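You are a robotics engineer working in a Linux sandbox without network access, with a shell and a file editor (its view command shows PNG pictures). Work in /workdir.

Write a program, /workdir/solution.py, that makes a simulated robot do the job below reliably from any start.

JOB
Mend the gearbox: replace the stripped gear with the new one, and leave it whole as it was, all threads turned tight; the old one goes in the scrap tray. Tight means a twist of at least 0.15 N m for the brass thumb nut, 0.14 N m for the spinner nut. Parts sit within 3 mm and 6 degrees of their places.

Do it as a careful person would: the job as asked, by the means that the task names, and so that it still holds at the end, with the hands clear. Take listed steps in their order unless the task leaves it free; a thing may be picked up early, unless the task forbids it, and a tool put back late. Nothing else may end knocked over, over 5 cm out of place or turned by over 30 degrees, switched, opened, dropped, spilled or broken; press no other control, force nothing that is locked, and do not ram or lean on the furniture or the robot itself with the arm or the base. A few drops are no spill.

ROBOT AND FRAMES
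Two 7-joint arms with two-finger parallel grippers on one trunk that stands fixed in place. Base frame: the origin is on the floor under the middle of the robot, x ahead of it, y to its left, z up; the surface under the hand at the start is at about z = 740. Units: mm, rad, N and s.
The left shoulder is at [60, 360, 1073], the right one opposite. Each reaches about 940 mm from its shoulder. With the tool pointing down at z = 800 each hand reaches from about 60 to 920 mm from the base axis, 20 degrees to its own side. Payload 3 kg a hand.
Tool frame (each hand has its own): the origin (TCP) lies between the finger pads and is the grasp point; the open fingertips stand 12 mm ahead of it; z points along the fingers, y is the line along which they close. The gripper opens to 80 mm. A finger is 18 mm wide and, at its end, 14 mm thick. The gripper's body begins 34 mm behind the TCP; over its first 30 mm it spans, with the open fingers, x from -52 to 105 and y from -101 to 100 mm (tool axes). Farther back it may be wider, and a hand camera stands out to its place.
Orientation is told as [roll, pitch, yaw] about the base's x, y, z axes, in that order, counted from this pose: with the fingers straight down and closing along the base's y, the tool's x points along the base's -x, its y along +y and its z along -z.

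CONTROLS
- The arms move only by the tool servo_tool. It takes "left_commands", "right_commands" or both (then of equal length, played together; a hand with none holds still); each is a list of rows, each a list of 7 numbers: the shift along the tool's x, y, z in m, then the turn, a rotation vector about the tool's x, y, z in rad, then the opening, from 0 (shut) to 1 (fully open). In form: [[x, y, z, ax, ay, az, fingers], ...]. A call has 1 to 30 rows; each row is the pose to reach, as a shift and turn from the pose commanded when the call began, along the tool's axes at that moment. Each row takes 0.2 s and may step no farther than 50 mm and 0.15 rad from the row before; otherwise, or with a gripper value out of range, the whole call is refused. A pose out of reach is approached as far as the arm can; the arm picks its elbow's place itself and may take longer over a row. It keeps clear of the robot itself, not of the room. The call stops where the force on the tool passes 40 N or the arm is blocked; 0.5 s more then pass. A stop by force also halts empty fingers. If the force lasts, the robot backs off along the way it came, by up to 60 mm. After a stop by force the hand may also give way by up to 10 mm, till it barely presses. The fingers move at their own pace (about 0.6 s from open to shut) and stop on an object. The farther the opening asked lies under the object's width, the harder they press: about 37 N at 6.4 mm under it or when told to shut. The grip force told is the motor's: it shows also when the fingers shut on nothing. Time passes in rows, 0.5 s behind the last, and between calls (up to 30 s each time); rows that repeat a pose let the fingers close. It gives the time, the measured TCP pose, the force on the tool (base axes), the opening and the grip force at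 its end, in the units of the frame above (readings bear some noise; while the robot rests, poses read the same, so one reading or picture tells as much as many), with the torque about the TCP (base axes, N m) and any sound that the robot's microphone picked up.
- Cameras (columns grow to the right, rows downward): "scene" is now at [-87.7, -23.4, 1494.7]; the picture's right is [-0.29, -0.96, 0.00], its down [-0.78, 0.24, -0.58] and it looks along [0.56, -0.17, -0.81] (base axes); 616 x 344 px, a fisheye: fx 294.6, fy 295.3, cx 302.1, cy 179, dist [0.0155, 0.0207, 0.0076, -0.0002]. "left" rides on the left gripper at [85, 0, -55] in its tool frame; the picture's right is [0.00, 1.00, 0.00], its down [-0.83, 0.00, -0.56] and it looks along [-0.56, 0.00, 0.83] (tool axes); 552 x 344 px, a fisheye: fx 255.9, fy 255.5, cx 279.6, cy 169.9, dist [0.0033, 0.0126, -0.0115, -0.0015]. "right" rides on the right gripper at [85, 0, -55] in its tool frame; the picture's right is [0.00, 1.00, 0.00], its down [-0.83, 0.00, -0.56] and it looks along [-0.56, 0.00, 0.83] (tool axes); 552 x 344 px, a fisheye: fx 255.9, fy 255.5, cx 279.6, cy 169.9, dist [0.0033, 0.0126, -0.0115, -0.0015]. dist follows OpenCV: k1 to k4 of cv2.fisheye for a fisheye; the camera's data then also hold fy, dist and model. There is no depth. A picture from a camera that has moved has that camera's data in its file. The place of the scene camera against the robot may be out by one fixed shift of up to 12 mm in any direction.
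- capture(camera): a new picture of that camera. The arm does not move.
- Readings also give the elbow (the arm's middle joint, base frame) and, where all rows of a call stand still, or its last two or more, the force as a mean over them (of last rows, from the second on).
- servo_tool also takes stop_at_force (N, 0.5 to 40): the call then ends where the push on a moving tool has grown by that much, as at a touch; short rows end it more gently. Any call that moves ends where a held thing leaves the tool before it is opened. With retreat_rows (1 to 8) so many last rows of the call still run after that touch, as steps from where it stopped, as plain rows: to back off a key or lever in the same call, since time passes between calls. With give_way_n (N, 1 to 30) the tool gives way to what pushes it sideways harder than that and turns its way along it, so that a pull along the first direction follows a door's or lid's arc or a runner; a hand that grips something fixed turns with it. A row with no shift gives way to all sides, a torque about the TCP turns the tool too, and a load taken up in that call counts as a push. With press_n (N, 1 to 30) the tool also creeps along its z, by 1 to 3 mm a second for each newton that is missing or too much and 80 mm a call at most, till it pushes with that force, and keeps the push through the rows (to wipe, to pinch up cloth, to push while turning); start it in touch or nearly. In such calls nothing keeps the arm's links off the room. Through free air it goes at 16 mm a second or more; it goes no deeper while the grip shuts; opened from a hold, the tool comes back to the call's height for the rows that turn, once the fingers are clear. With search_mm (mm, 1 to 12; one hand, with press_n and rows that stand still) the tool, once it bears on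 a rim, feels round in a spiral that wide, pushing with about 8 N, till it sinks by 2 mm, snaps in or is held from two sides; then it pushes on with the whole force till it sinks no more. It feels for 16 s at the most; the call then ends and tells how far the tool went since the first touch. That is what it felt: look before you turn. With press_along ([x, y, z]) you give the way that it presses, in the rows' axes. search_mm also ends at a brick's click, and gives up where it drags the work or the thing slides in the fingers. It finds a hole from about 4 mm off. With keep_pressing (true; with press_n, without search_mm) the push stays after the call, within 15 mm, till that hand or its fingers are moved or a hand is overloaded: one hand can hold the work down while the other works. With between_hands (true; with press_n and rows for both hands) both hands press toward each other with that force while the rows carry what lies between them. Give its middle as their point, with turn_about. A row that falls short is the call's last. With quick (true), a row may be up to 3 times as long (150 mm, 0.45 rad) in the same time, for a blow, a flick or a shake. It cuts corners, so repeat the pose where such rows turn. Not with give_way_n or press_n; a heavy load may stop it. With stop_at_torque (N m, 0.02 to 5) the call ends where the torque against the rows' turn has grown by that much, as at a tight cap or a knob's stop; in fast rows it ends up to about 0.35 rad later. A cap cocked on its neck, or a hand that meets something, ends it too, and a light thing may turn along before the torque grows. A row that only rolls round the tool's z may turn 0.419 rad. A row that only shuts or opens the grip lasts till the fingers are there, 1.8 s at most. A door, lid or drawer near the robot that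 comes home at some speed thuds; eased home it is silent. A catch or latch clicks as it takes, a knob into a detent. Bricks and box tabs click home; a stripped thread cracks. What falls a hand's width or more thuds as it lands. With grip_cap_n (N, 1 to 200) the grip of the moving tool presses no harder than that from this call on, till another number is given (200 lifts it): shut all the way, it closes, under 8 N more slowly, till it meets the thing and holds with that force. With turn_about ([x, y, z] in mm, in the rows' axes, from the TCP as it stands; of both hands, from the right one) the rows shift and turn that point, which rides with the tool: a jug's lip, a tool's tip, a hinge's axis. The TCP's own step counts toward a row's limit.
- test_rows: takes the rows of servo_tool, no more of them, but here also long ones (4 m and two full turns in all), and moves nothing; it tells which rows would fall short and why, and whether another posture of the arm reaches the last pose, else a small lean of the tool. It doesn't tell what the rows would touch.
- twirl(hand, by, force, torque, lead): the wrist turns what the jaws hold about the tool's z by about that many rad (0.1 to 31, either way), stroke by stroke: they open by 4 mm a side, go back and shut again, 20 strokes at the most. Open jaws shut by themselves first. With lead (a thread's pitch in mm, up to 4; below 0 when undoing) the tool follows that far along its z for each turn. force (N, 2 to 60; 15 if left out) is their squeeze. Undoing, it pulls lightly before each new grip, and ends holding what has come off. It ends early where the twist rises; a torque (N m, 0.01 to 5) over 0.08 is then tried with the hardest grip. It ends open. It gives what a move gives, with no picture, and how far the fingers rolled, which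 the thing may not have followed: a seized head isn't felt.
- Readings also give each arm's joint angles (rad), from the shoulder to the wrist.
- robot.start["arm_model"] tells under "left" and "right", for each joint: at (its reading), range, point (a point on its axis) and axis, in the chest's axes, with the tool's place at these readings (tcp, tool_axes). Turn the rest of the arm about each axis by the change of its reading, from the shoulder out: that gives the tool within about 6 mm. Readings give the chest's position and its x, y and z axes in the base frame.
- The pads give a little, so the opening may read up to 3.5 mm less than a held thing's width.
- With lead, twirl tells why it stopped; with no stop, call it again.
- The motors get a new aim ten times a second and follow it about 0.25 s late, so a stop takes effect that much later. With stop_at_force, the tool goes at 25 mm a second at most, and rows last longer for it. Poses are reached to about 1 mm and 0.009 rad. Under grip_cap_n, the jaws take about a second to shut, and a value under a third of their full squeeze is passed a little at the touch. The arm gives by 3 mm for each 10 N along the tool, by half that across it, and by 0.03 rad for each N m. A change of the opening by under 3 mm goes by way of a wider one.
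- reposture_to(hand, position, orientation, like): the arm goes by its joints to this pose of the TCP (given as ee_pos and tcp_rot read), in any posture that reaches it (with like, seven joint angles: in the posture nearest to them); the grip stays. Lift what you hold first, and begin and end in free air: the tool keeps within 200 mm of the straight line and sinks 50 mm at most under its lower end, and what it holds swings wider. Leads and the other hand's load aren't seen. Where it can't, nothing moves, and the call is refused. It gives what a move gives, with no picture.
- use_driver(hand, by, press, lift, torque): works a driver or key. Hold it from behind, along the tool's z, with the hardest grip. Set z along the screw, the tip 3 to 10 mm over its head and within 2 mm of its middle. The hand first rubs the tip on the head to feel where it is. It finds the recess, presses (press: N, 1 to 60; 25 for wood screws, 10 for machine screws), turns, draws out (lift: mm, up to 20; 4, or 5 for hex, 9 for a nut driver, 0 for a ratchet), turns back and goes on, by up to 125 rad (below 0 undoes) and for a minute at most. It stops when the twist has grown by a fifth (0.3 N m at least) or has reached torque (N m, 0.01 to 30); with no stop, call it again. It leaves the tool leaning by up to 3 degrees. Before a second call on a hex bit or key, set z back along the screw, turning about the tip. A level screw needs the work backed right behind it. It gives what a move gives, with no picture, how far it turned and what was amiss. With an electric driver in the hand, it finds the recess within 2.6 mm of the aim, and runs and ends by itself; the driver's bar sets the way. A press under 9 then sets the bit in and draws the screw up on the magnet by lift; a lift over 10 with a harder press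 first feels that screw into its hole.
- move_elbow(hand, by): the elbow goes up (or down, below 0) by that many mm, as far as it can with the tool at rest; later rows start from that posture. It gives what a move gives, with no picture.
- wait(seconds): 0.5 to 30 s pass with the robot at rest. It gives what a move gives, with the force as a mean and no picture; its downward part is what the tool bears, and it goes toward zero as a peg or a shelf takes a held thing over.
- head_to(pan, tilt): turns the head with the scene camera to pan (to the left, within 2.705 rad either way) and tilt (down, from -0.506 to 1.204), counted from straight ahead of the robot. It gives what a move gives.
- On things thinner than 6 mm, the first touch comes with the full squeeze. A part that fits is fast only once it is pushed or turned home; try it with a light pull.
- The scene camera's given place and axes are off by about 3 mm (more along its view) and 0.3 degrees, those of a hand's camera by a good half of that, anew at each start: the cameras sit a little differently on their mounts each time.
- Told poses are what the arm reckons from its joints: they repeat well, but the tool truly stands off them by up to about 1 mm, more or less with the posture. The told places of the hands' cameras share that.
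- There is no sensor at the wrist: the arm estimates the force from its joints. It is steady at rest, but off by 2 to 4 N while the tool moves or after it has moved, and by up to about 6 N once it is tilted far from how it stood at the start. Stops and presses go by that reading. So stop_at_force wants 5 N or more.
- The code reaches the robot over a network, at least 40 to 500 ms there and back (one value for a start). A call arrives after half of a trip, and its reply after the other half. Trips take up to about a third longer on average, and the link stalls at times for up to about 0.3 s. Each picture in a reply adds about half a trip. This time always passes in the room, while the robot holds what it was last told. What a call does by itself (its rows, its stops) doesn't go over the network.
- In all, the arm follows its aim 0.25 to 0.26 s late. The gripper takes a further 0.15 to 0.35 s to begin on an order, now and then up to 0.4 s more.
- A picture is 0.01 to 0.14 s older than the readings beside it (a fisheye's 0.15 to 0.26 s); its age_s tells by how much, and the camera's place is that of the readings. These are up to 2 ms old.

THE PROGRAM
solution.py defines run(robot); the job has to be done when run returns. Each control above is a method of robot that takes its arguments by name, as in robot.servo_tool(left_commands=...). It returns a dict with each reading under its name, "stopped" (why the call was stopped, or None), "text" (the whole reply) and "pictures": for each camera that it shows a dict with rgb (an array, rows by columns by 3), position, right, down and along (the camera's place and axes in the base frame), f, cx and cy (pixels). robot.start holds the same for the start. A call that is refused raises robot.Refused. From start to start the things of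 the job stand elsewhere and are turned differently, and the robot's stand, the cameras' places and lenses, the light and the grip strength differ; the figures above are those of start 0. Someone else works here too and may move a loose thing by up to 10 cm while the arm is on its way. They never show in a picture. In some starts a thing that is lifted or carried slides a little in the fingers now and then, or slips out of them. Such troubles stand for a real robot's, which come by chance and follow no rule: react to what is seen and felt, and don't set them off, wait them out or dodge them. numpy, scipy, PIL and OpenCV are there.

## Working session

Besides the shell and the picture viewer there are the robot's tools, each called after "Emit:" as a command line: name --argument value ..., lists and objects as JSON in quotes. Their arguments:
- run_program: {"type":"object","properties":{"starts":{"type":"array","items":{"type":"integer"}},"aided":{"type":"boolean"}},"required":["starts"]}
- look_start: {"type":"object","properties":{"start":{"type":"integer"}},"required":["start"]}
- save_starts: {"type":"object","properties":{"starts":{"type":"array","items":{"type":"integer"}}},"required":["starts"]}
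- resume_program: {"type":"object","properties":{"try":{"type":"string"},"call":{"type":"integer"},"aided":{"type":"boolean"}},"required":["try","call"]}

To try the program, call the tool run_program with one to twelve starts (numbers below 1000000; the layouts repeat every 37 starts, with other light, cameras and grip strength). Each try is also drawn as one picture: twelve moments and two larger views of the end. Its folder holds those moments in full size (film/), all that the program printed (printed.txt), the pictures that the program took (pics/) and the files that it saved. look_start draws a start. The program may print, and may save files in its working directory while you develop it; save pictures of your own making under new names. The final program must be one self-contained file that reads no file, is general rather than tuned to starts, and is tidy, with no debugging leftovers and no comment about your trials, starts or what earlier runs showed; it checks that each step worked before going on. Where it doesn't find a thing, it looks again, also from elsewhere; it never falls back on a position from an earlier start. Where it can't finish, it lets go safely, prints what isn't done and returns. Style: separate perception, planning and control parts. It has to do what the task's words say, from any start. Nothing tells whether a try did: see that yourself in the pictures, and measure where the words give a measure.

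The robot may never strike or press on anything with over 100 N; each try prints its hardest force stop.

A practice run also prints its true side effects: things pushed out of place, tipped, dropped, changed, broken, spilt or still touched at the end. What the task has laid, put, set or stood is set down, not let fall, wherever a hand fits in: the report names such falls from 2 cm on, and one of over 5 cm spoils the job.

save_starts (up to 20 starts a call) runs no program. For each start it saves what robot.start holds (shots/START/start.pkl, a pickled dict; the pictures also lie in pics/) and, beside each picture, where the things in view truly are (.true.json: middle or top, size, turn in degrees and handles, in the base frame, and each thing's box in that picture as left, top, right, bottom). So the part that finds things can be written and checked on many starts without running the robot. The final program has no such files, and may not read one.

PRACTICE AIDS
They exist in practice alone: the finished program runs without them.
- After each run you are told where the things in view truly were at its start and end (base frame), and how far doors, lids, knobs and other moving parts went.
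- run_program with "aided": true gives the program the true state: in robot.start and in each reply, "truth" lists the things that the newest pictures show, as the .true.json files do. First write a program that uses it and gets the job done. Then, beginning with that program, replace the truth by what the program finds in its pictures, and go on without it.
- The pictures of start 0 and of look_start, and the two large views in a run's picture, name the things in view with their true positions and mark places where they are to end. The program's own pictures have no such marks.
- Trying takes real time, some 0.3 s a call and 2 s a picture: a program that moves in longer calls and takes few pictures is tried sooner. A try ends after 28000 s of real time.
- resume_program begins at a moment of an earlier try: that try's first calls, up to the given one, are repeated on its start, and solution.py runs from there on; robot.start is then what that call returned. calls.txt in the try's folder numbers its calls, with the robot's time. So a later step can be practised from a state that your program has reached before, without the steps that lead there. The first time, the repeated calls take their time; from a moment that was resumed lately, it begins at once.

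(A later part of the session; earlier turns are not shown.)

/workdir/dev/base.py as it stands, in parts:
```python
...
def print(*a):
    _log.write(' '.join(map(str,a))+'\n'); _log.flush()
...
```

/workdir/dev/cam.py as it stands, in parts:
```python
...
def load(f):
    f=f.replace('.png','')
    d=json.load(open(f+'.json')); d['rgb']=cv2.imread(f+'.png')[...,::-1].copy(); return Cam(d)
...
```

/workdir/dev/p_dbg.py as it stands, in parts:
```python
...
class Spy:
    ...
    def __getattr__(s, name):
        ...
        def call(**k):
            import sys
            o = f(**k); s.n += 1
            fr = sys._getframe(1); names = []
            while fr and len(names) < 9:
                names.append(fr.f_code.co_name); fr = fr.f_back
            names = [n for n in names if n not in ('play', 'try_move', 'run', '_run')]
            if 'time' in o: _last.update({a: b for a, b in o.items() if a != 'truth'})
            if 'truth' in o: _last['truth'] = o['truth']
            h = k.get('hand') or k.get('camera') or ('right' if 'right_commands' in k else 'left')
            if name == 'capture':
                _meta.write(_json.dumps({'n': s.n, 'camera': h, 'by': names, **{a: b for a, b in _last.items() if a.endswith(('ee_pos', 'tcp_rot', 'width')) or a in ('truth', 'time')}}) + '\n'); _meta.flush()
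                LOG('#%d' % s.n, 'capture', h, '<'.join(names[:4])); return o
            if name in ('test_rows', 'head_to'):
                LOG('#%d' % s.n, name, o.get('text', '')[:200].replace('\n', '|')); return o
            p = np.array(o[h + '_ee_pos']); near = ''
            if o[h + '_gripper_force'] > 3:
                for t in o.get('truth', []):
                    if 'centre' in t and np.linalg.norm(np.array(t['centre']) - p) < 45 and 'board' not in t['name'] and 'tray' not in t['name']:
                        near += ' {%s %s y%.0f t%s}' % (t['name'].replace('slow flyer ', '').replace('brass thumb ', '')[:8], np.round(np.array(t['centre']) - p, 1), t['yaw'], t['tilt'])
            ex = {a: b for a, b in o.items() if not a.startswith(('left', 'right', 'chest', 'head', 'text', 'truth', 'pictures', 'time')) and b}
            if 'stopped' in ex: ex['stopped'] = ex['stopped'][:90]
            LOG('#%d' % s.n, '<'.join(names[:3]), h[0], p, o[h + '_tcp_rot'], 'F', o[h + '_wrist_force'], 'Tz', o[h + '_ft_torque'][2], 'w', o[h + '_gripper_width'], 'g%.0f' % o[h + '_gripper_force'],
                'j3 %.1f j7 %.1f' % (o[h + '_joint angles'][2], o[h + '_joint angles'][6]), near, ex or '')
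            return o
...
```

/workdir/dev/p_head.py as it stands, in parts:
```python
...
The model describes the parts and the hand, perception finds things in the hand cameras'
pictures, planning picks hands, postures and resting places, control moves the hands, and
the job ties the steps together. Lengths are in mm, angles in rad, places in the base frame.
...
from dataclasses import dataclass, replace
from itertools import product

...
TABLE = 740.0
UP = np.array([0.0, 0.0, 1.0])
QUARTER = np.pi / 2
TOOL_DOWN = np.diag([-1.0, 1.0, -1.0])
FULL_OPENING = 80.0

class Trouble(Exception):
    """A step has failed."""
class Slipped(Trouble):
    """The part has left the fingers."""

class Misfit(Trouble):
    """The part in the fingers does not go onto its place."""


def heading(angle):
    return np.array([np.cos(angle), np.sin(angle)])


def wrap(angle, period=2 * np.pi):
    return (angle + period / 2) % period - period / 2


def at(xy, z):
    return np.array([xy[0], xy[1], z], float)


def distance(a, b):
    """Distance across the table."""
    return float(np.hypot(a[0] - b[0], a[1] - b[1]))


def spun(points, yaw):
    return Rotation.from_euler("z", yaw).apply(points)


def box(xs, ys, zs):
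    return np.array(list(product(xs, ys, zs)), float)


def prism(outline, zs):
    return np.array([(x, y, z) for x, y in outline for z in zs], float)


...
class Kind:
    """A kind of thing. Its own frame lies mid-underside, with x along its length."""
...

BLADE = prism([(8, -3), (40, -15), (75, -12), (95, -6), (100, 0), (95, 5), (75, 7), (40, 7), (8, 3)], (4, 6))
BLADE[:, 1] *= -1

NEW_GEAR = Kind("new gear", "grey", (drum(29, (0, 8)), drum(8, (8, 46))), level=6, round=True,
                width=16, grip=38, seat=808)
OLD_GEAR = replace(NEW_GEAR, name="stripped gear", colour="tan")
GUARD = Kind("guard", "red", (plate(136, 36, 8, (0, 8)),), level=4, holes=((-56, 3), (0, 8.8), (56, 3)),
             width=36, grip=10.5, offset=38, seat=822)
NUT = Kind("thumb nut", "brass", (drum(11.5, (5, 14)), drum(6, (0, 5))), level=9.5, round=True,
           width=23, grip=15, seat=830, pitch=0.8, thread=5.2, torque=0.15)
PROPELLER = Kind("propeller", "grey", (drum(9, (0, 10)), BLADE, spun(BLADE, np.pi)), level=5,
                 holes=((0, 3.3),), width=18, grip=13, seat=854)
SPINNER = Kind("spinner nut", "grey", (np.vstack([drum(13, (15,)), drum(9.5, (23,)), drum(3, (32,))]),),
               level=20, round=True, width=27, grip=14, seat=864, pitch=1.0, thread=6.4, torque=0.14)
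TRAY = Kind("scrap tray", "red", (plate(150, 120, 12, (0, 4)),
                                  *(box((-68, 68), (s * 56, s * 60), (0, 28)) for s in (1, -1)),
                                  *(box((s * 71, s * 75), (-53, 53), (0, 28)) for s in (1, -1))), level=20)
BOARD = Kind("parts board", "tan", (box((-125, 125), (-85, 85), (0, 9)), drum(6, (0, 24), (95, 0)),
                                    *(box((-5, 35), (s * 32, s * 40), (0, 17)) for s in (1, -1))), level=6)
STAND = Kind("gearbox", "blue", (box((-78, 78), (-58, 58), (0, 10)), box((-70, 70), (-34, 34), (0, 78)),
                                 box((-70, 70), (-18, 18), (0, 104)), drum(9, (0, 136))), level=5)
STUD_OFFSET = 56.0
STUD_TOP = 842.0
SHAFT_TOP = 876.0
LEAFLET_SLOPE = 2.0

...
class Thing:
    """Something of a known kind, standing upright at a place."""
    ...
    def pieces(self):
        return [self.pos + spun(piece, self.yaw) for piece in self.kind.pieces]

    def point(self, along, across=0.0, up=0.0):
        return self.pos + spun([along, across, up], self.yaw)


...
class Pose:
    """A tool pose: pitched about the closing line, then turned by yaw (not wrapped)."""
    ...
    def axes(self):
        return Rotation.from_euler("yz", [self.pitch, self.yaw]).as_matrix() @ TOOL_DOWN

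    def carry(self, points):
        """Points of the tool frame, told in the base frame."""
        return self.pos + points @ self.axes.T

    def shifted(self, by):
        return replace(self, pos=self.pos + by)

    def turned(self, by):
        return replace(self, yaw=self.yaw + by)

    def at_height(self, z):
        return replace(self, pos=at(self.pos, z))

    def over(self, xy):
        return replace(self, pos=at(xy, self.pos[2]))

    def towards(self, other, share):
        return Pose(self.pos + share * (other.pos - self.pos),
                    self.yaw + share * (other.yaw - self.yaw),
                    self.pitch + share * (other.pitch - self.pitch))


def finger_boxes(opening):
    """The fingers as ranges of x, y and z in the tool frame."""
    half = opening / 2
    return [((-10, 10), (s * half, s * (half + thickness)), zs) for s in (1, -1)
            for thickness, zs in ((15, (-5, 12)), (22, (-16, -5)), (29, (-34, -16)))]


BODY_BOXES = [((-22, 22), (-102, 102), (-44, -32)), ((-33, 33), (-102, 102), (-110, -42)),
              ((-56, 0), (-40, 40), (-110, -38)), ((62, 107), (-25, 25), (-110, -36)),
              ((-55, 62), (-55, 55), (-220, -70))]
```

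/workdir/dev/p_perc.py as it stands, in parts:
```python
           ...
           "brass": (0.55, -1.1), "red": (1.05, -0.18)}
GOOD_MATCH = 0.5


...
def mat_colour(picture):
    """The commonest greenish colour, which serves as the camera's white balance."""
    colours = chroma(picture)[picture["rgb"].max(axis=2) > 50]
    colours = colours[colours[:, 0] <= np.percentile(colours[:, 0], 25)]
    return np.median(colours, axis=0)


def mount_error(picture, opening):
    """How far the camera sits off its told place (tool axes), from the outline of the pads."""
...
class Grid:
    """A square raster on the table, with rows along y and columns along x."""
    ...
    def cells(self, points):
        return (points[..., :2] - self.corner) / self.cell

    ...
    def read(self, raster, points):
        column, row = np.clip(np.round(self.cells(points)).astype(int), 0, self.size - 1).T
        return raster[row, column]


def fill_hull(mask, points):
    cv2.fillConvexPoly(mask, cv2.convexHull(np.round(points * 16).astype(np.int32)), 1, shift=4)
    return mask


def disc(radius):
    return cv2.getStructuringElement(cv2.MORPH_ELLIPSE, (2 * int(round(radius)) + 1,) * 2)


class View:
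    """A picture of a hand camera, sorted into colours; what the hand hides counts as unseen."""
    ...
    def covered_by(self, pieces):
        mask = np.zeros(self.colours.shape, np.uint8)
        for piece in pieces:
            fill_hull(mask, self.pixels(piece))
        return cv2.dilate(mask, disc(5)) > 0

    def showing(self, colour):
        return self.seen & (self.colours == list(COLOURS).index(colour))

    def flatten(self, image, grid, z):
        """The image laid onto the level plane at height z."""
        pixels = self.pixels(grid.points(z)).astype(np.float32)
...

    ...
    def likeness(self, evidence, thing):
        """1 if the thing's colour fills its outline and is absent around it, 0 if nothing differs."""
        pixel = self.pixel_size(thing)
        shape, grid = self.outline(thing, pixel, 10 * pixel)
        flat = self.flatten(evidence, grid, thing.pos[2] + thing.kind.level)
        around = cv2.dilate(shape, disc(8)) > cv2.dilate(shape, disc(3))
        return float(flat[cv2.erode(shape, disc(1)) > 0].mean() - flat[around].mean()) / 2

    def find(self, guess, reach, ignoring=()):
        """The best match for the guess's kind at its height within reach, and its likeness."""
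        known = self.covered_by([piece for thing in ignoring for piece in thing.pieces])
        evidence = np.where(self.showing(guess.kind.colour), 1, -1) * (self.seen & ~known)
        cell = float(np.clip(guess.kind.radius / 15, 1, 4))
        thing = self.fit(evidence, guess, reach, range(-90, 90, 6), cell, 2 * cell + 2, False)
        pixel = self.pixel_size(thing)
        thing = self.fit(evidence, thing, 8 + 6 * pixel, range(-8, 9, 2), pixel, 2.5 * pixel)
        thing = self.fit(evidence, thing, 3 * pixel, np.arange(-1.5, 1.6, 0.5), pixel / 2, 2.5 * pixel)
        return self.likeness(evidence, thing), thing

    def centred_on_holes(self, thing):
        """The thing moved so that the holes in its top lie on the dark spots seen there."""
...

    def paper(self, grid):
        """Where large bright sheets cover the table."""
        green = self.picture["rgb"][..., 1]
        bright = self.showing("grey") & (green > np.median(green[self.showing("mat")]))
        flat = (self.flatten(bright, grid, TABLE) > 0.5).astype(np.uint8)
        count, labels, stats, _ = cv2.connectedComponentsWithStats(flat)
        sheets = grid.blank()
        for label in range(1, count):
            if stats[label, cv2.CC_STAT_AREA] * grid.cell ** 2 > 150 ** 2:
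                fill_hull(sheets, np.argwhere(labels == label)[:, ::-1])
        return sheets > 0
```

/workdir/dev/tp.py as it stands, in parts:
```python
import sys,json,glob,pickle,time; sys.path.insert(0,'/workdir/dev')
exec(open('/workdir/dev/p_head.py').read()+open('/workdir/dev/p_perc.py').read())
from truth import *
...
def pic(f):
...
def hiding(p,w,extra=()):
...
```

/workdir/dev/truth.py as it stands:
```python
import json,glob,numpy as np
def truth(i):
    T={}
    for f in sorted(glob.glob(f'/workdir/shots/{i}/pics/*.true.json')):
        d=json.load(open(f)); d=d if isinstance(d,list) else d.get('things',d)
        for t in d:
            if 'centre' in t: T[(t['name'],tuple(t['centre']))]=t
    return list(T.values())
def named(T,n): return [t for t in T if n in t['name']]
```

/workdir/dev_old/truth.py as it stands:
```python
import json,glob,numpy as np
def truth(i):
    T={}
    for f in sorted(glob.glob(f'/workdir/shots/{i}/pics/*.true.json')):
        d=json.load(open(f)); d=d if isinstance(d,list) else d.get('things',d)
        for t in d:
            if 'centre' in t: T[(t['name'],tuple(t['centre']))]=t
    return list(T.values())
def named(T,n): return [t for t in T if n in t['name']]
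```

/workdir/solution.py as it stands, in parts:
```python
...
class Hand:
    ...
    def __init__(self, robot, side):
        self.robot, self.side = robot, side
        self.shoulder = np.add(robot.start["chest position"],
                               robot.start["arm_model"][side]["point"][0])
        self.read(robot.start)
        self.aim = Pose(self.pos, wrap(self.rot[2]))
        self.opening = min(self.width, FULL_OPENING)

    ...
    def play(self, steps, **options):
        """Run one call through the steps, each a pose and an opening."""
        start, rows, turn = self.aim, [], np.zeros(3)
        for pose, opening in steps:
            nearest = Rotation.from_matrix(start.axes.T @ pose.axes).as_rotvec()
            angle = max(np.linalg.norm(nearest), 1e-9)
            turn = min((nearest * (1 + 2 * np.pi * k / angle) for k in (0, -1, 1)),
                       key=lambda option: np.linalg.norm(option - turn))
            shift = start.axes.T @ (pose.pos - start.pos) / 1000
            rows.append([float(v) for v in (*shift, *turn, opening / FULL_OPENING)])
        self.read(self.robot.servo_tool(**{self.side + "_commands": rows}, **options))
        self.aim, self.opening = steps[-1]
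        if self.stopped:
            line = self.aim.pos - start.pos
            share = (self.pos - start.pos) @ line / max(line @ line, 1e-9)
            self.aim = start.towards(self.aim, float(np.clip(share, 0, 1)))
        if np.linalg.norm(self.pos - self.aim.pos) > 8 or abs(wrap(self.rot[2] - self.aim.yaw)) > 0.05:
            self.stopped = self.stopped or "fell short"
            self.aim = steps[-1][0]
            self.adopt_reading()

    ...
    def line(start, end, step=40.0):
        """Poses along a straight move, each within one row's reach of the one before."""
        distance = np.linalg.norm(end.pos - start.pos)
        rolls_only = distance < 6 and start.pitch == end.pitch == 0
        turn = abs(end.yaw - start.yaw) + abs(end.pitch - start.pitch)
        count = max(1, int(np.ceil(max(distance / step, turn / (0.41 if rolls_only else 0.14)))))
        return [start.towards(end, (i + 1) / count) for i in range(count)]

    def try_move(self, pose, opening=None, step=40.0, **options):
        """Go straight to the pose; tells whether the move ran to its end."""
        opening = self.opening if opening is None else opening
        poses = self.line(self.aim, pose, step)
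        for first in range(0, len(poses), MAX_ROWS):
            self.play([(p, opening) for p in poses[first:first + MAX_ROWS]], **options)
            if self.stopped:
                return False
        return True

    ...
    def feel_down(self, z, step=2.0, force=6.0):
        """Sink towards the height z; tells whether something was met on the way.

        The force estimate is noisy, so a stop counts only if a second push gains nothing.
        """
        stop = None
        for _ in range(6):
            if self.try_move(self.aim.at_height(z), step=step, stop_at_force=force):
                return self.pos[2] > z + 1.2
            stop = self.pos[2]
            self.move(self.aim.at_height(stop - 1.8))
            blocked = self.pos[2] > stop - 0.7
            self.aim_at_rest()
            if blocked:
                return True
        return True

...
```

View /workdir/v/a.png

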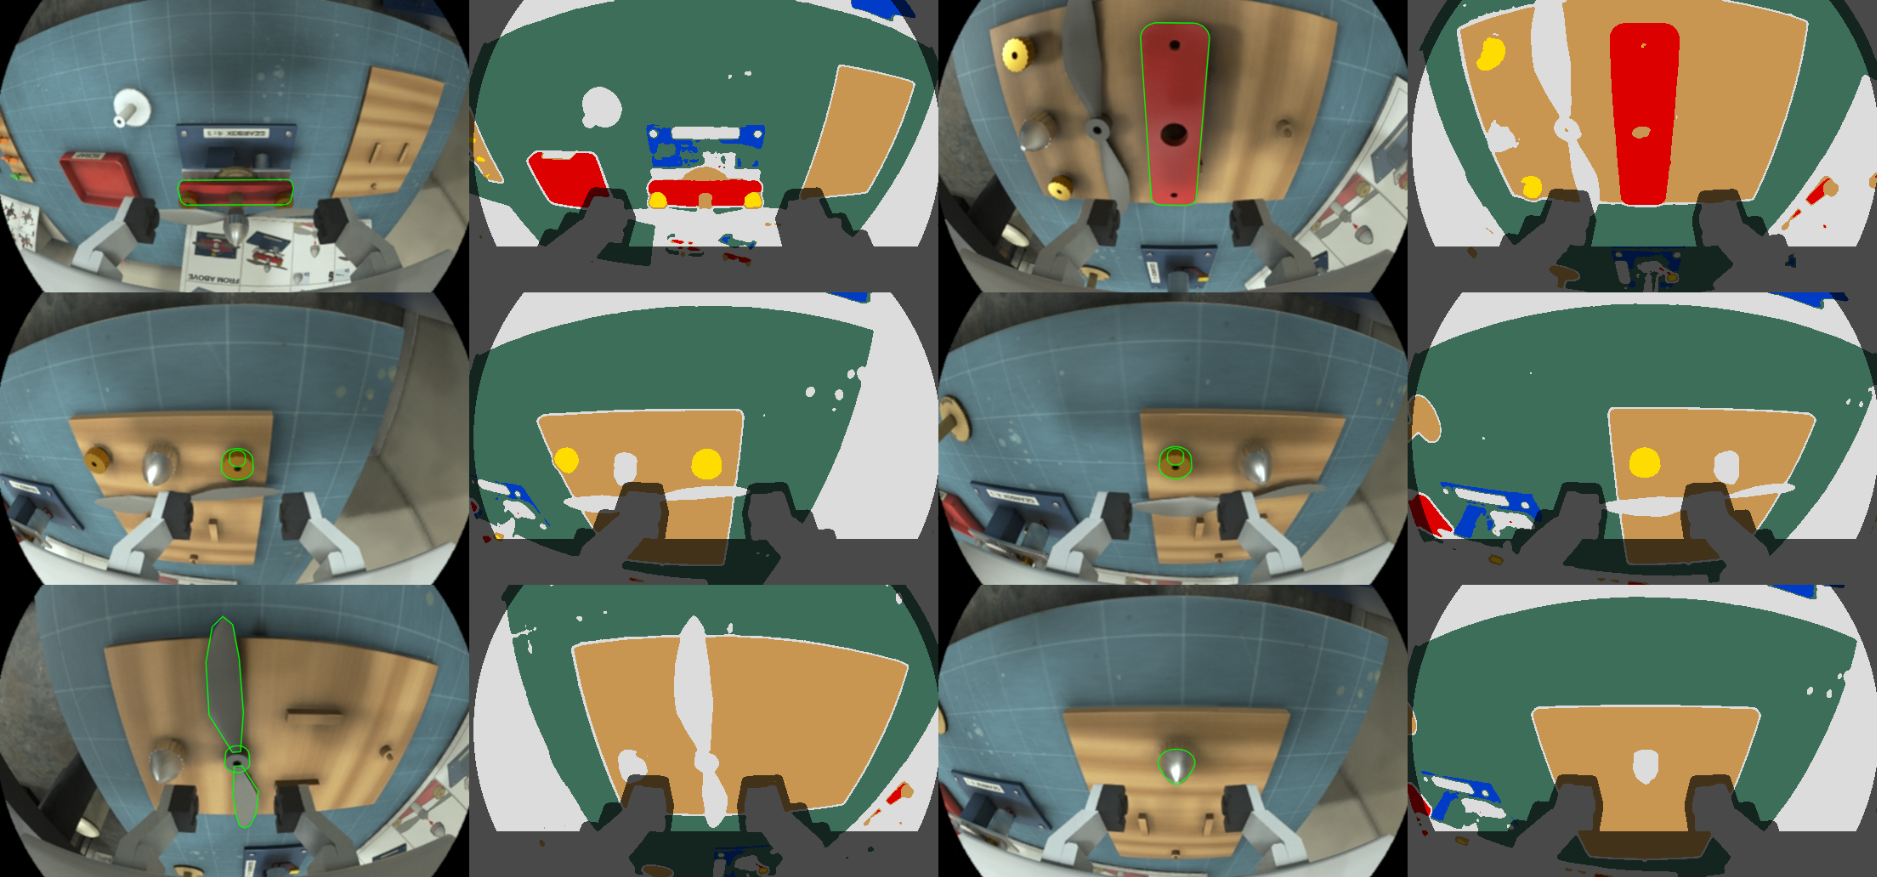

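```bash
cd /workdir; python3 - <<'E'
s=open('dev/p_perc.py').read()
a=s.index('    def paper')
s=s[:a]+'''    def bare_mat(self):
        """Where on the bench the mat is seen."""
        flat = self.flatten(self.showing("mat"), BENCH, TABLE) > 0.5
        return max(patches(flat), key=np.sum, default=flat)

    def paper(self):
        """Where on the bench a large bright sheet is seen."""
        green = self.picture["rgb"][..., 1]
        bright = self.showing("grey") & (green > np.median(green[self.showing("mat")]))
        table = cv2.erode(hull_of(self.bare_mat()), disc(5))
        flat = cv2.morphologyEx(table * (self.flatten(bright, BENCH, TABLE) > 0.5), cv2.MORPH_OPEN, disc(2))
        sheets = BENCH.blank()
        for patch in patches(flat):
            sheets |= hull_of(patch)
        return sheets > 0
'''
s=s.replace('''def disc(radius):''','''def hull_of(mask):
    blank = np.zeros(mask.shape, np.uint8)
    return fill_hull(blank, np.argwhere(mask)[:, ::-1]) if mask.any() else blank


def patches(mask):
    """The connected parts of a mask of the bench that are larger than a hand."""
    count, labels, stats, _ = cv2.connectedComponentsWithStats(mask.astype(np.uint8))
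    return [labels == i for i in range(1, count) if stats[i, cv2.CC_STAT_AREA] * BENCH.cell ** 2 > 120 ** 2]


def disc(radius):''')
s=s.replace('''def fill_hull(mask''','''BENCH = Grid((600, 0), 750, 3.0)


def fill_hull(mask''')
open('dev/p_perc.py','w').write(s)
E
cat > dev/p_plan.py <<'E'


# ----------------------------------------------------------------------------------------
# Planning
# ----------------------------------------------------------------------------------------

FINGER_ROOM = 14.0
ARM_LENGTH = 712.0
TILTS = np.radians([0, 10, -10, 15, -15, 20, -20, 25, -25, 30, -30, 36, -36])
BOARD_SLOTS = {SPINNER: [(-102, 0)], NUT: [(-104, 60), (-104, -60)], PROPELLER: [(-44, 0)], GUARD: [(17, 22)]}


@dataclass(frozen=True)
class Arm:
    """What an arm can reach."""
    side: str
    shoulder: tuple

    def azimuth(self, xy):
        return float(np.arctan2(xy[1] - self.shoulder[1], xy[0] - self.shoulder[0]))

    def yaw_range(self, xy):
        """The yaws at a place that keep the last joint off its limits."""
        low, high = (-3.2, 1.5) if self.side == "left" else (-1.5, 3.2)
        return self.azimuth(xy) + low, self.azimuth(xy) + high

    def reaches(self, pose):
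        along = pose.axes[:, 2]
        back = pose.pos - 207 * along - self.shoulder
        low, high = self.yaw_range(pose.pos)
        return (low <= pose.yaw <= high
                and np.hypot(back @ along, np.linalg.norm(np.cross(back, along)) - 88) < ARM_LENGTH)

    def lookout(self):
        """A high pose from which the camera overlooks this arm's half of the bench."""
        return Pose(np.add(self.shoulder, (440, -0.3 * self.shoulder[1], 30)))


@dataclass(frozen=True)
class Hold:
    """A way to hold a part. With a sweep, the hand grips twice, crosswise, to centre it."""
    arm: Arm
    pitch: float = 0.0
    sweep: float = 0.0


@lru_cache
def hand_points(opening):
    """Points on the surface of the hand, in the tool frame."""
    clouds = []
    for ranges in finger_boxes(opening) + BODY_BOXES:
        points = box(*(np.linspace(low, high, int(abs(high - low) / 8) + 2) for low, high in ranges))
        clouds.append(points[((points == points.min(axis=0)) | (points == points.max(axis=0))).any(axis=1)])
    return np.vstack(clouds)


class Terrain:
    """The heights of all that stands on the bench."""

    def __init__(self, things, paper):
        behind_paper = np.maximum.accumulate(paper, axis=1).cumsum(axis=1) * BENCH.cell
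        self.heights = TABLE + np.minimum(LEAFLET_SLOPE * behind_paper, LEAFLET_HEIGHT)
        for thing in things:
            for piece in thing.pieces:
                top = fill_hull(BENCH.blank(), BENCH.cells(piece)) * piece[:, 2].max()
                self.heights = np.maximum(self.heights, top)
        self.padded = maximum_filter(self.heights, 3)

    def lowest(self, pose, opening):
        """The lowest TCP height at which the hand, so placed and turned, is still clear."""
        points = hand_points(opening) @ pose.axes.T
        return float((BENCH.read(self.padded, pose.pos + points) - points[:, 2]).max())

    def clears(self, pose, opening, margin=0.0):
        shifts = [at(margin * heading(k * QUARTER), 0) for k in range(4 if margin else 1)]
        return all(self.lowest(pose.shifted(shift), opening) <= pose.pos[2] for shift in shifts)


def grip_pose(thing, yaw, pitch=0.0):
    """The pose that holds the thing; the fingertips stay above a level support."""
    kind = thing.kind
    return Pose(thing.pos + at(kind.offset * heading(yaw), kind.grip), yaw, pitch)


def plan_grip(hold, thing, terrain):
    """The best pose for gripping or setting down the thing in this way, or None."""
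    kind, facing = thing.kind, hold.arm.azimuth(thing.pos)
    yaws = facing + np.radians(np.arange(-180, 181, 10)) if kind.round else thing.yaw + np.pi * np.arange(-2, 3)
    poses = [grip_pose(thing, yaw, hold.pitch) for yaw in sorted(yaws, key=lambda yaw: abs(yaw - facing))]
    for margin, pose in product((12, 6, 0), poses):
        pose = pose.at_height(max(pose.pos[2], terrain.support(thing.pos, pose) + 13))
        if all(hold.arm.reaches(way) and terrain.clears(way, kind.width + FINGER_ROOM, margin)
               for way in (pose, pose.turned(hold.sweep))):
            return pose
    return None
E
sed -i 's/^from itertools import product/from functools import lru_cache\nfrom itertools import product/; s/^LEAFLET_SLOPE = 2.0/LEAFLET_SLOPE = 2.0\nLEAFLET_HEIGHT = 270.0/' dev/p_head.py
sed -i "s#+open('/workdir/dev/p_perc.py').read())#+open('/workdir/dev/p_perc.py').read()+open('/workdir/dev/p_plan.py').read())#" dev/tp.py
cat > /tmp/t3.py <<'E'
exec(open('/workdir/dev/tp.py').read())
ims=[]
for i in range(27):
    V=[]
    for h in('left','right'):
        p=pic(f'shots/{i}/pics/000_{h}'); V.append(View(p,np.zeros(3),mat_colour(p),hiding(p,80)))
    P=[v.paper() for v in V]; M=V[0].bare_mat()|V[1].bare_mat()
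    im=np.dstack([V[0].flatten(V[0].picture['rgb'][...,k],BENCH,TABLE) for k in (2,1,0)]).astype(np.uint8)
    for m,c in((M,(0,255,0)),(P[0],(0,0,255)),(P[1],(255,0,255))): cv2.drawContours(im,cv2.findContours(m.astype(np.uint8),cv2.RETR_LIST,1)[0],-1,c,1)
    im=np.ascontiguousarray(im[110:,200:].transpose(1,0,2)[::-1,::-1]); im=cv2.resize(im,None,fx=.77,fy=.77,interpolation=cv2.INTER_AREA); cv2.putText(im,str(i),(4,14),0,0.5,(0,255,255),1); ims.append(im)
while len(ims)%6: ims.append(ims[0]*0)
cv2.imwrite('v/a.png',np.vstack([np.hstack(ims[i:i+6]) for i in range(0,len(ims),6)]))
E
python3 /tmp/t3.py
```

```text
(no output)
```

View /workdir/v/a.png

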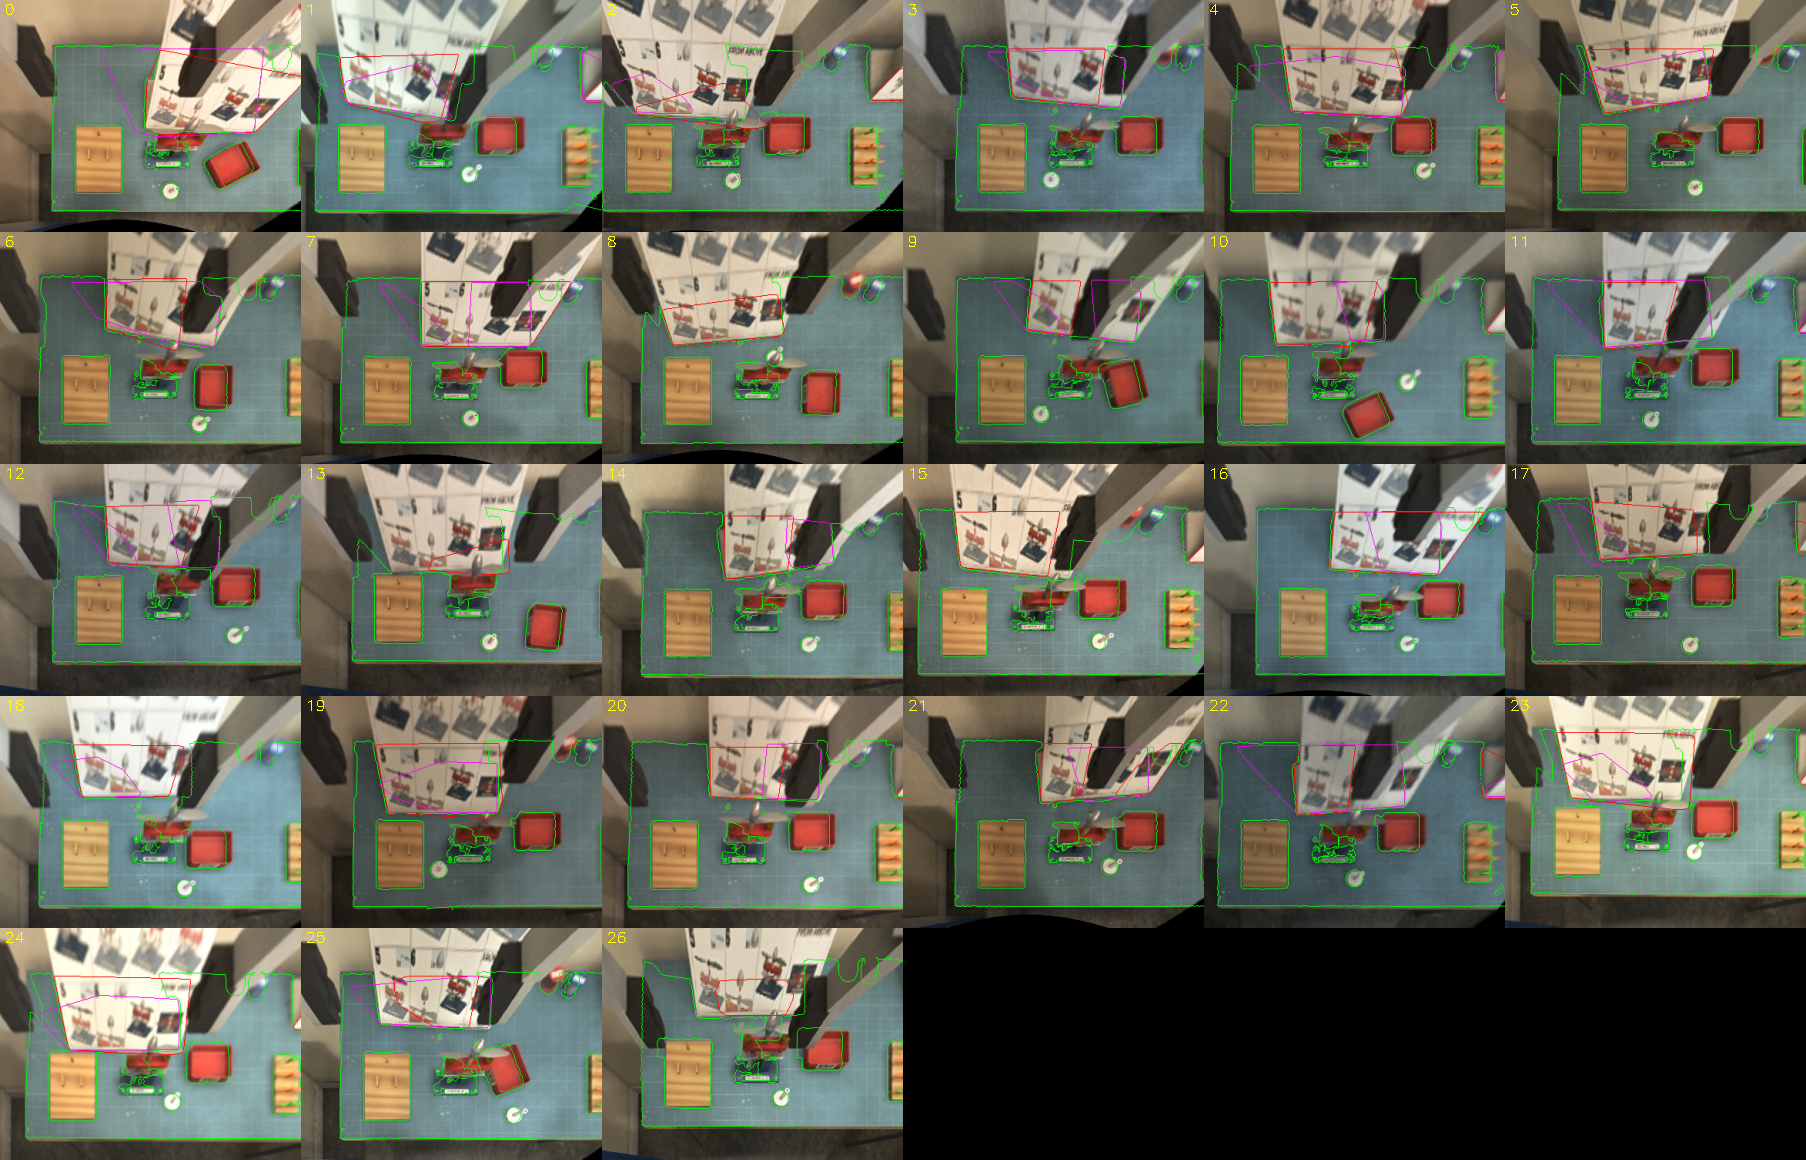

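```bash
cd /workdir; python3 - <<'E'
s=open('dev/p_head.py').read()
s=s.replace('''class Misfit(Trouble):
    """The part in the fingers does not go onto its place."""
''','''class Missed(Trouble):
    """The fingers did not get hold of the part."""


class Misfit(Trouble):
    """The part did not go onto its place."""
''')
s=s.replace('''PROPELLER = Kind(''','''NUTS = (replace(NUT, name="first thumb nut"), replace(NUT, name="second thumb nut"))
PROPELLER = Kind(''')
s=s.replace("STUD_TOP = 842.0\n","")
s=s.replace('''BLADE = prism([(8, -3), (40, -15), (75, -12), (95, -6), (100, 0), (95, 5), (75, 7), (40, 7), (8, 3)], (4, 6))
BLADE[:, 1] *= -1
''','''BLADE = prism([(8, 3), (40, 15), (75, 12), (95, 6), (100, 0), (95, -5), (75, -7), (40, -7), (8, -3)], (4, 6))
''')
s=s.replace('''def finger_boxes''','''@dataclass(frozen=True)
class Load:
    """A part in the fingers, with the height of the TCP over its underside."""
    kind: Kind
    rise: float

    def under(self, pose):
        """The part as it hangs from a hand that holds it upright."""
        return Thing(self.kind, pose.pos - at(self.kind.offset * heading(pose.yaw), self.rise), pose.yaw)


def finger_boxes''')
open('dev/p_head.py','w').write(s)

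s=open('dev/p_perc.py').read()
a=s.index('    def bare_mat')
s=s[:a]+'''    def on_bench(self, mask):
        return self.flatten(mask, BENCH, TABLE) > 0.5

    def paper(self, ignoring):
        """Where on the bench something bright and colourless is seen."""
        green = self.picture["rgb"][..., 1]
        bright = green > np.median(green[self.showing("mat")])
        return self.on_bench(self.showing("grey") & bright & ~self.covered_by(pieces_of(ignoring)))


class Camera:
    """A hand camera, calibrated on a picture of the bench that it took with open fingers."""

    def __init__(self, picture, opening):
        self.error, self.mat = mount_error(picture, opening), mat_colour(picture)

    def view(self, picture, hiding):
        return View(picture, self.error, self.mat, hiding)


def find_mat(views):
    """Where the bench is bare, small stains aside."""
    mat = np.any([view.on_bench(view.showing("mat")) for view in views], axis=0)
    mat = max(patches(mat), key=np.sum, default=mat).astype(np.uint8)
    return cv2.morphologyEx(mat, cv2.MORPH_CLOSE, disc(4)) > 0


def find_leaflets(views, mat, ignoring):
    """Where large sheets of paper stand on the bench."""
    table, sheets = cv2.erode(hull_of(mat), disc(5)), BENCH.blank()
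    paper = np.any([view.paper(ignoring) for view in views], axis=0) & ~mat
    for patch in patches(cv2.morphologyEx(table * paper, cv2.MORPH_OPEN, disc(2))):
        sheets |= hull_of(patch)
    return sheets > 0
'''
s=s.replace("known = self.covered_by([piece for thing in ignoring for piece in thing.pieces])\n        evidence = np.where(self.showing(guess.kind.colour), 1, -1) * (self.seen & ~known)",
 "open_view = self.seen & ~self.covered_by(pieces_of(ignoring))\n        evidence = np.where(self.showing(guess.kind.colour), 1, -1) * open_view")
s=s.replace('''        return float(flat[cv2.erode(shape, disc(1)) > 0].mean() - flat[around].mean()) / 2''','''        inside, outside = (part.mean() / max(np.abs(part).mean(), 0.6)
                           for part in (flat[cv2.erode(shape, disc(1)) > 0], flat[around]))
        return float(inside - outside) / 2''')
s=s.replace('''def disc(radius):''','''def pieces_of(things):
    return [piece for thing in things for piece in thing.pieces]


def disc(radius):''')
s=s.replace("GOOD_MATCH = 0.5\n","GOOD_LIKENESS = 0.58\n")
open('dev/p_perc.py','w').write(s)
E
cat > dev/p_plan.py <<'E'


# ----------------------------------------------------------------------------------------
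# Planning
# ----------------------------------------------------------------------------------------

TRAVEL_HEIGHT = SHAFT_TOP + NEW_GEAR.grip + 14
FINGER_ROOM = 14.0
ARM_LENGTH = 712.0
TILTS = np.radians([0, 10, -10, 15, -15, 20, -20, 25, -25, 30, -30, 36, -36])
BOARD_SLOTS = {SPINNER: (-102, 0), NUTS[0]: (-104, 60), NUTS[1]: (-104, -60),
               PROPELLER: (-44, 0), GUARD: (17, 22)}


@dataclass(frozen=True)
class Arm:
    """What an arm can reach. Its side is 1 for the left one and -1 for the right one."""
    side: int
    shoulder: tuple

    def azimuth(self, xy):
        return float(np.arctan2(xy[1] - self.shoulder[1], xy[0] - self.shoulder[0]))

    def yaw_range(self, xy, outward=3.2):
        """The yaws at a place that keep the last joint off its limits."""
        return sorted(self.azimuth(xy) + self.side * np.array([-outward, 1.5]))

    def easy_yaw(self, thing):
        """The yaw that suits the wrist for looking at the thing or gripping it."""
        facing = self.azimuth(thing.pos)
        middle = np.mean(self.yaw_range(thing.pos))
        return facing if thing.kind.round or not thing.kind.width else middle + wrap(thing.yaw - middle, np.pi)

    def reaches(self, pose):
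        along = pose.axes[:, 2]
        back = pose.pos - 207 * along - self.shoulder
        low, high = self.yaw_range(pose.pos)
        return (low <= pose.yaw <= high
                and np.hypot(back @ along, np.linalg.norm(np.cross(back, along)) - 88) < ARM_LENGTH)

    def lookout(self, forward=0.0, outward=0.0):
        """A high pose from which the camera overlooks the bench."""
        return Pose(np.add(self.shoulder, (570 + forward, self.side * (outward - 140), 55)))

    def rest(self):
        """A pose out of the other arm's way."""
        return self.lookout(-160, 260)


@dataclass(frozen=True)
class Hold:
    """A way to hold a part. To centre it, the hand grips it twice, crosswise."""
    arm: Arm
    pitch: float = 0.0
    centred: bool = False

    @property
    def sweep(self):
        return -self.arm.side * QUARTER * self.centred

    def serves_as(self, other):
        return replace(self, centred=self.centred and other.centred) == other


@lru_cache
def hand_points(opening):
    """Points on the surface of the hand, in the tool frame."""
    clouds = []
    for ranges in finger_boxes(opening) + BODY_BOXES:
        points = box(*(np.linspace(low, high, int(abs(high - low) / 8) + 2) for low, high in ranges))
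        clouds.append(points[((points == points.min(axis=0)) | (points == points.max(axis=0))).any(axis=1)])
    return np.vstack(clouds)


class Terrain:
    """The heights of all that stands on the bench; the leaflets lean back from their foot."""

    def __init__(self, things, leaflets):
        depth = np.maximum.accumulate(leaflets, axis=1).cumsum(axis=1) * BENCH.cell
        self.heights = TABLE + np.minimum(LEAFLET_SLOPE * depth, LEAFLET_HEIGHT)
        for piece in pieces_of(things):
            top = fill_hull(BENCH.blank(), BENCH.cells(piece)) * piece[:, 2].max()
            self.heights = np.maximum(self.heights, top)
        self.padded = maximum_filter(self.heights, 3)

    def settled(self, thing):
        """The thing at the height of what lies under it."""
        foot = thing.pos + 0.7 * (thing.pieces[0] - thing.pos)
        support = self.heights[fill_hull(BENCH.blank(), BENCH.cells(foot)) > 0].max(initial=TABLE)
        return replace(thing, pos=at(thing.pos, support))

    def lowest(self, pose, opening, margin=0.0):
        """The lowest TCP height at which the hand, so placed and turned, is still clear."""
        points = hand_points(opening) @ pose.axes.T
        places = [pose.pos + at(margin * heading(k * QUARTER), 0) for k in range(4 if margin else 1)]
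        return max((BENCH.read(self.padded, place + points) - points[:, 2]).max() for place in places)


def grip_pose(thing, yaw, pitch=0.0):
    return Pose(thing.pos + at(thing.kind.offset * heading(yaw), thing.kind.grip), yaw, pitch)


def plan_grip(hold, thing, terrain):
    """The pose with the most room for gripping or setting down the thing in this way, or None."""
    easy = hold.arm.easy_yaw(thing)
    turns = np.radians(range(-180, 181, 10 if thing.kind.round else 180))
    poses = [grip_pose(thing, easy + turn, hold.pitch) for turn in sorted(turns, key=abs)]
    poses = [pose for pose in poses if hold.arm.reaches(pose) and hold.arm.reaches(pose.turned(hold.sweep))]
    for margin, pose in product((12, 6, 0), poses):
        lowest = 1 + max(terrain.lowest(pose.turned(share * hold.sweep), thing.kind.width + FINGER_ROOM, margin)
                         for share in (np.linspace(0, 1, 7) if hold.sweep else (0,)))
        if lowest < pose.pos[2] + 4:
            return pose.at_height(max(pose.pos[2], lowest))
    return None


def plan_slot(part, board, terrain):
    """The part as it will lie on the parts board, which has its free end towards the robot."""
    board = replace(board, yaw=wrap(board.yaw, np.pi))
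    return terrain.settled(Thing(part, board.point(*BOARD_SLOTS[part]), board.yaw + QUARTER))


def plan_tray_place(hold, tray, terrain):
    """The stripped gear as it will stand in the tray when held in this way, or None."""
    for along, across in product((0, -26, 26), (0, -13, 13)):
        gear = Thing(OLD_GEAR, tray.point(along, across, up=4))
        if plan_grip(hold, gear, terrain):
            return gear
    return None


def in_tray(thing, tray):
    along, across, _ = np.abs(spun(thing.pos - tray.pos, -tray.yaw))
    return along < 48 and across < 33


def free_room(mat, terrain):
    """How far it is from each place on the bench to anything but bare mat."""
    bare = (mat & (terrain.heights <= TABLE)).astype(np.uint8)
    return cv2.distanceTransform(bare, cv2.DIST_L2, 5) * BENCH.cell


def plan_free_place(part, holds, near, mat, terrain):
    """The part as it will stand on the bare mat at a place that suits all the holds."""
    places, room = BENCH.points(TABLE)[::5, ::5], free_room(mat, terrain)[::5, ::5] - part.radius
    costs = np.linalg.norm(places - at(near, TABLE), axis=-1) - 6 * np.minimum(room, 35)
    for place in places[room > 12][costs[room > 12].argsort()]:
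        thing = Thing(part, place, QUARTER)
        if all(distance(place, hold.arm.shoulder) < ARM_LENGTH + 50 and plan_grip(hold, thing, terrain)
               for hold in holds):
            return thing
    raise Trouble(f"there is no free place for the {part.name}")


def plan_look(arm, pose, terrain):
    """The nearest upright pose that the arm reaches and that is clear of the terrain."""
    pose = replace(pose, pitch=0.0)
    for _ in range(60):
        pose = replace(pose, yaw=float(np.clip(pose.yaw, *arm.yaw_range(pose.pos))))
        raised = pose.at_height(max(pose.pos[2], terrain.lowest(pose, FULL_OPENING, 12) + 15))
        if arm.reaches(raised):
            return raised
        pose = pose.shifted(at(-10 * heading(arm.azimuth(pose.pos)), 0))
    return arm.lookout()


def viewpoints(arm, thing, yaw, terrain):
    """Poses to look for the thing from, each with how far from its last place to search."""
    above = Pose(at(thing.pos, TRAVEL_HEIGHT), yaw)
    yield plan_look(arm, above, terrain), 130
    yield plan_look(arm, above.turned(arm.side * (QUARTER if arm.side * yaw < -0.8 else -QUARTER)), terrain), 130
    for k in range(4):
        around = above.shifted(at(140 * heading(k * QUARTER), 50))
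        yield plan_look(arm, replace(around, yaw=arm.azimuth(around.pos)), terrain), 300
    yield arm.lookout(), 600
E
cat > dev/p_ctrl.py <<'E'


# ----------------------------------------------------------------------------------------
# Control
# ----------------------------------------------------------------------------------------

MAX_ROWS = 30
PRESS = 1.5     # the arm gives by 0.3 mm a newton, so aiming this far too low presses with 5 N


class Hand:
    """One arm with its gripper and camera. It keeps the commanded pose and the last readings."""

    def __init__(self, robot, name):
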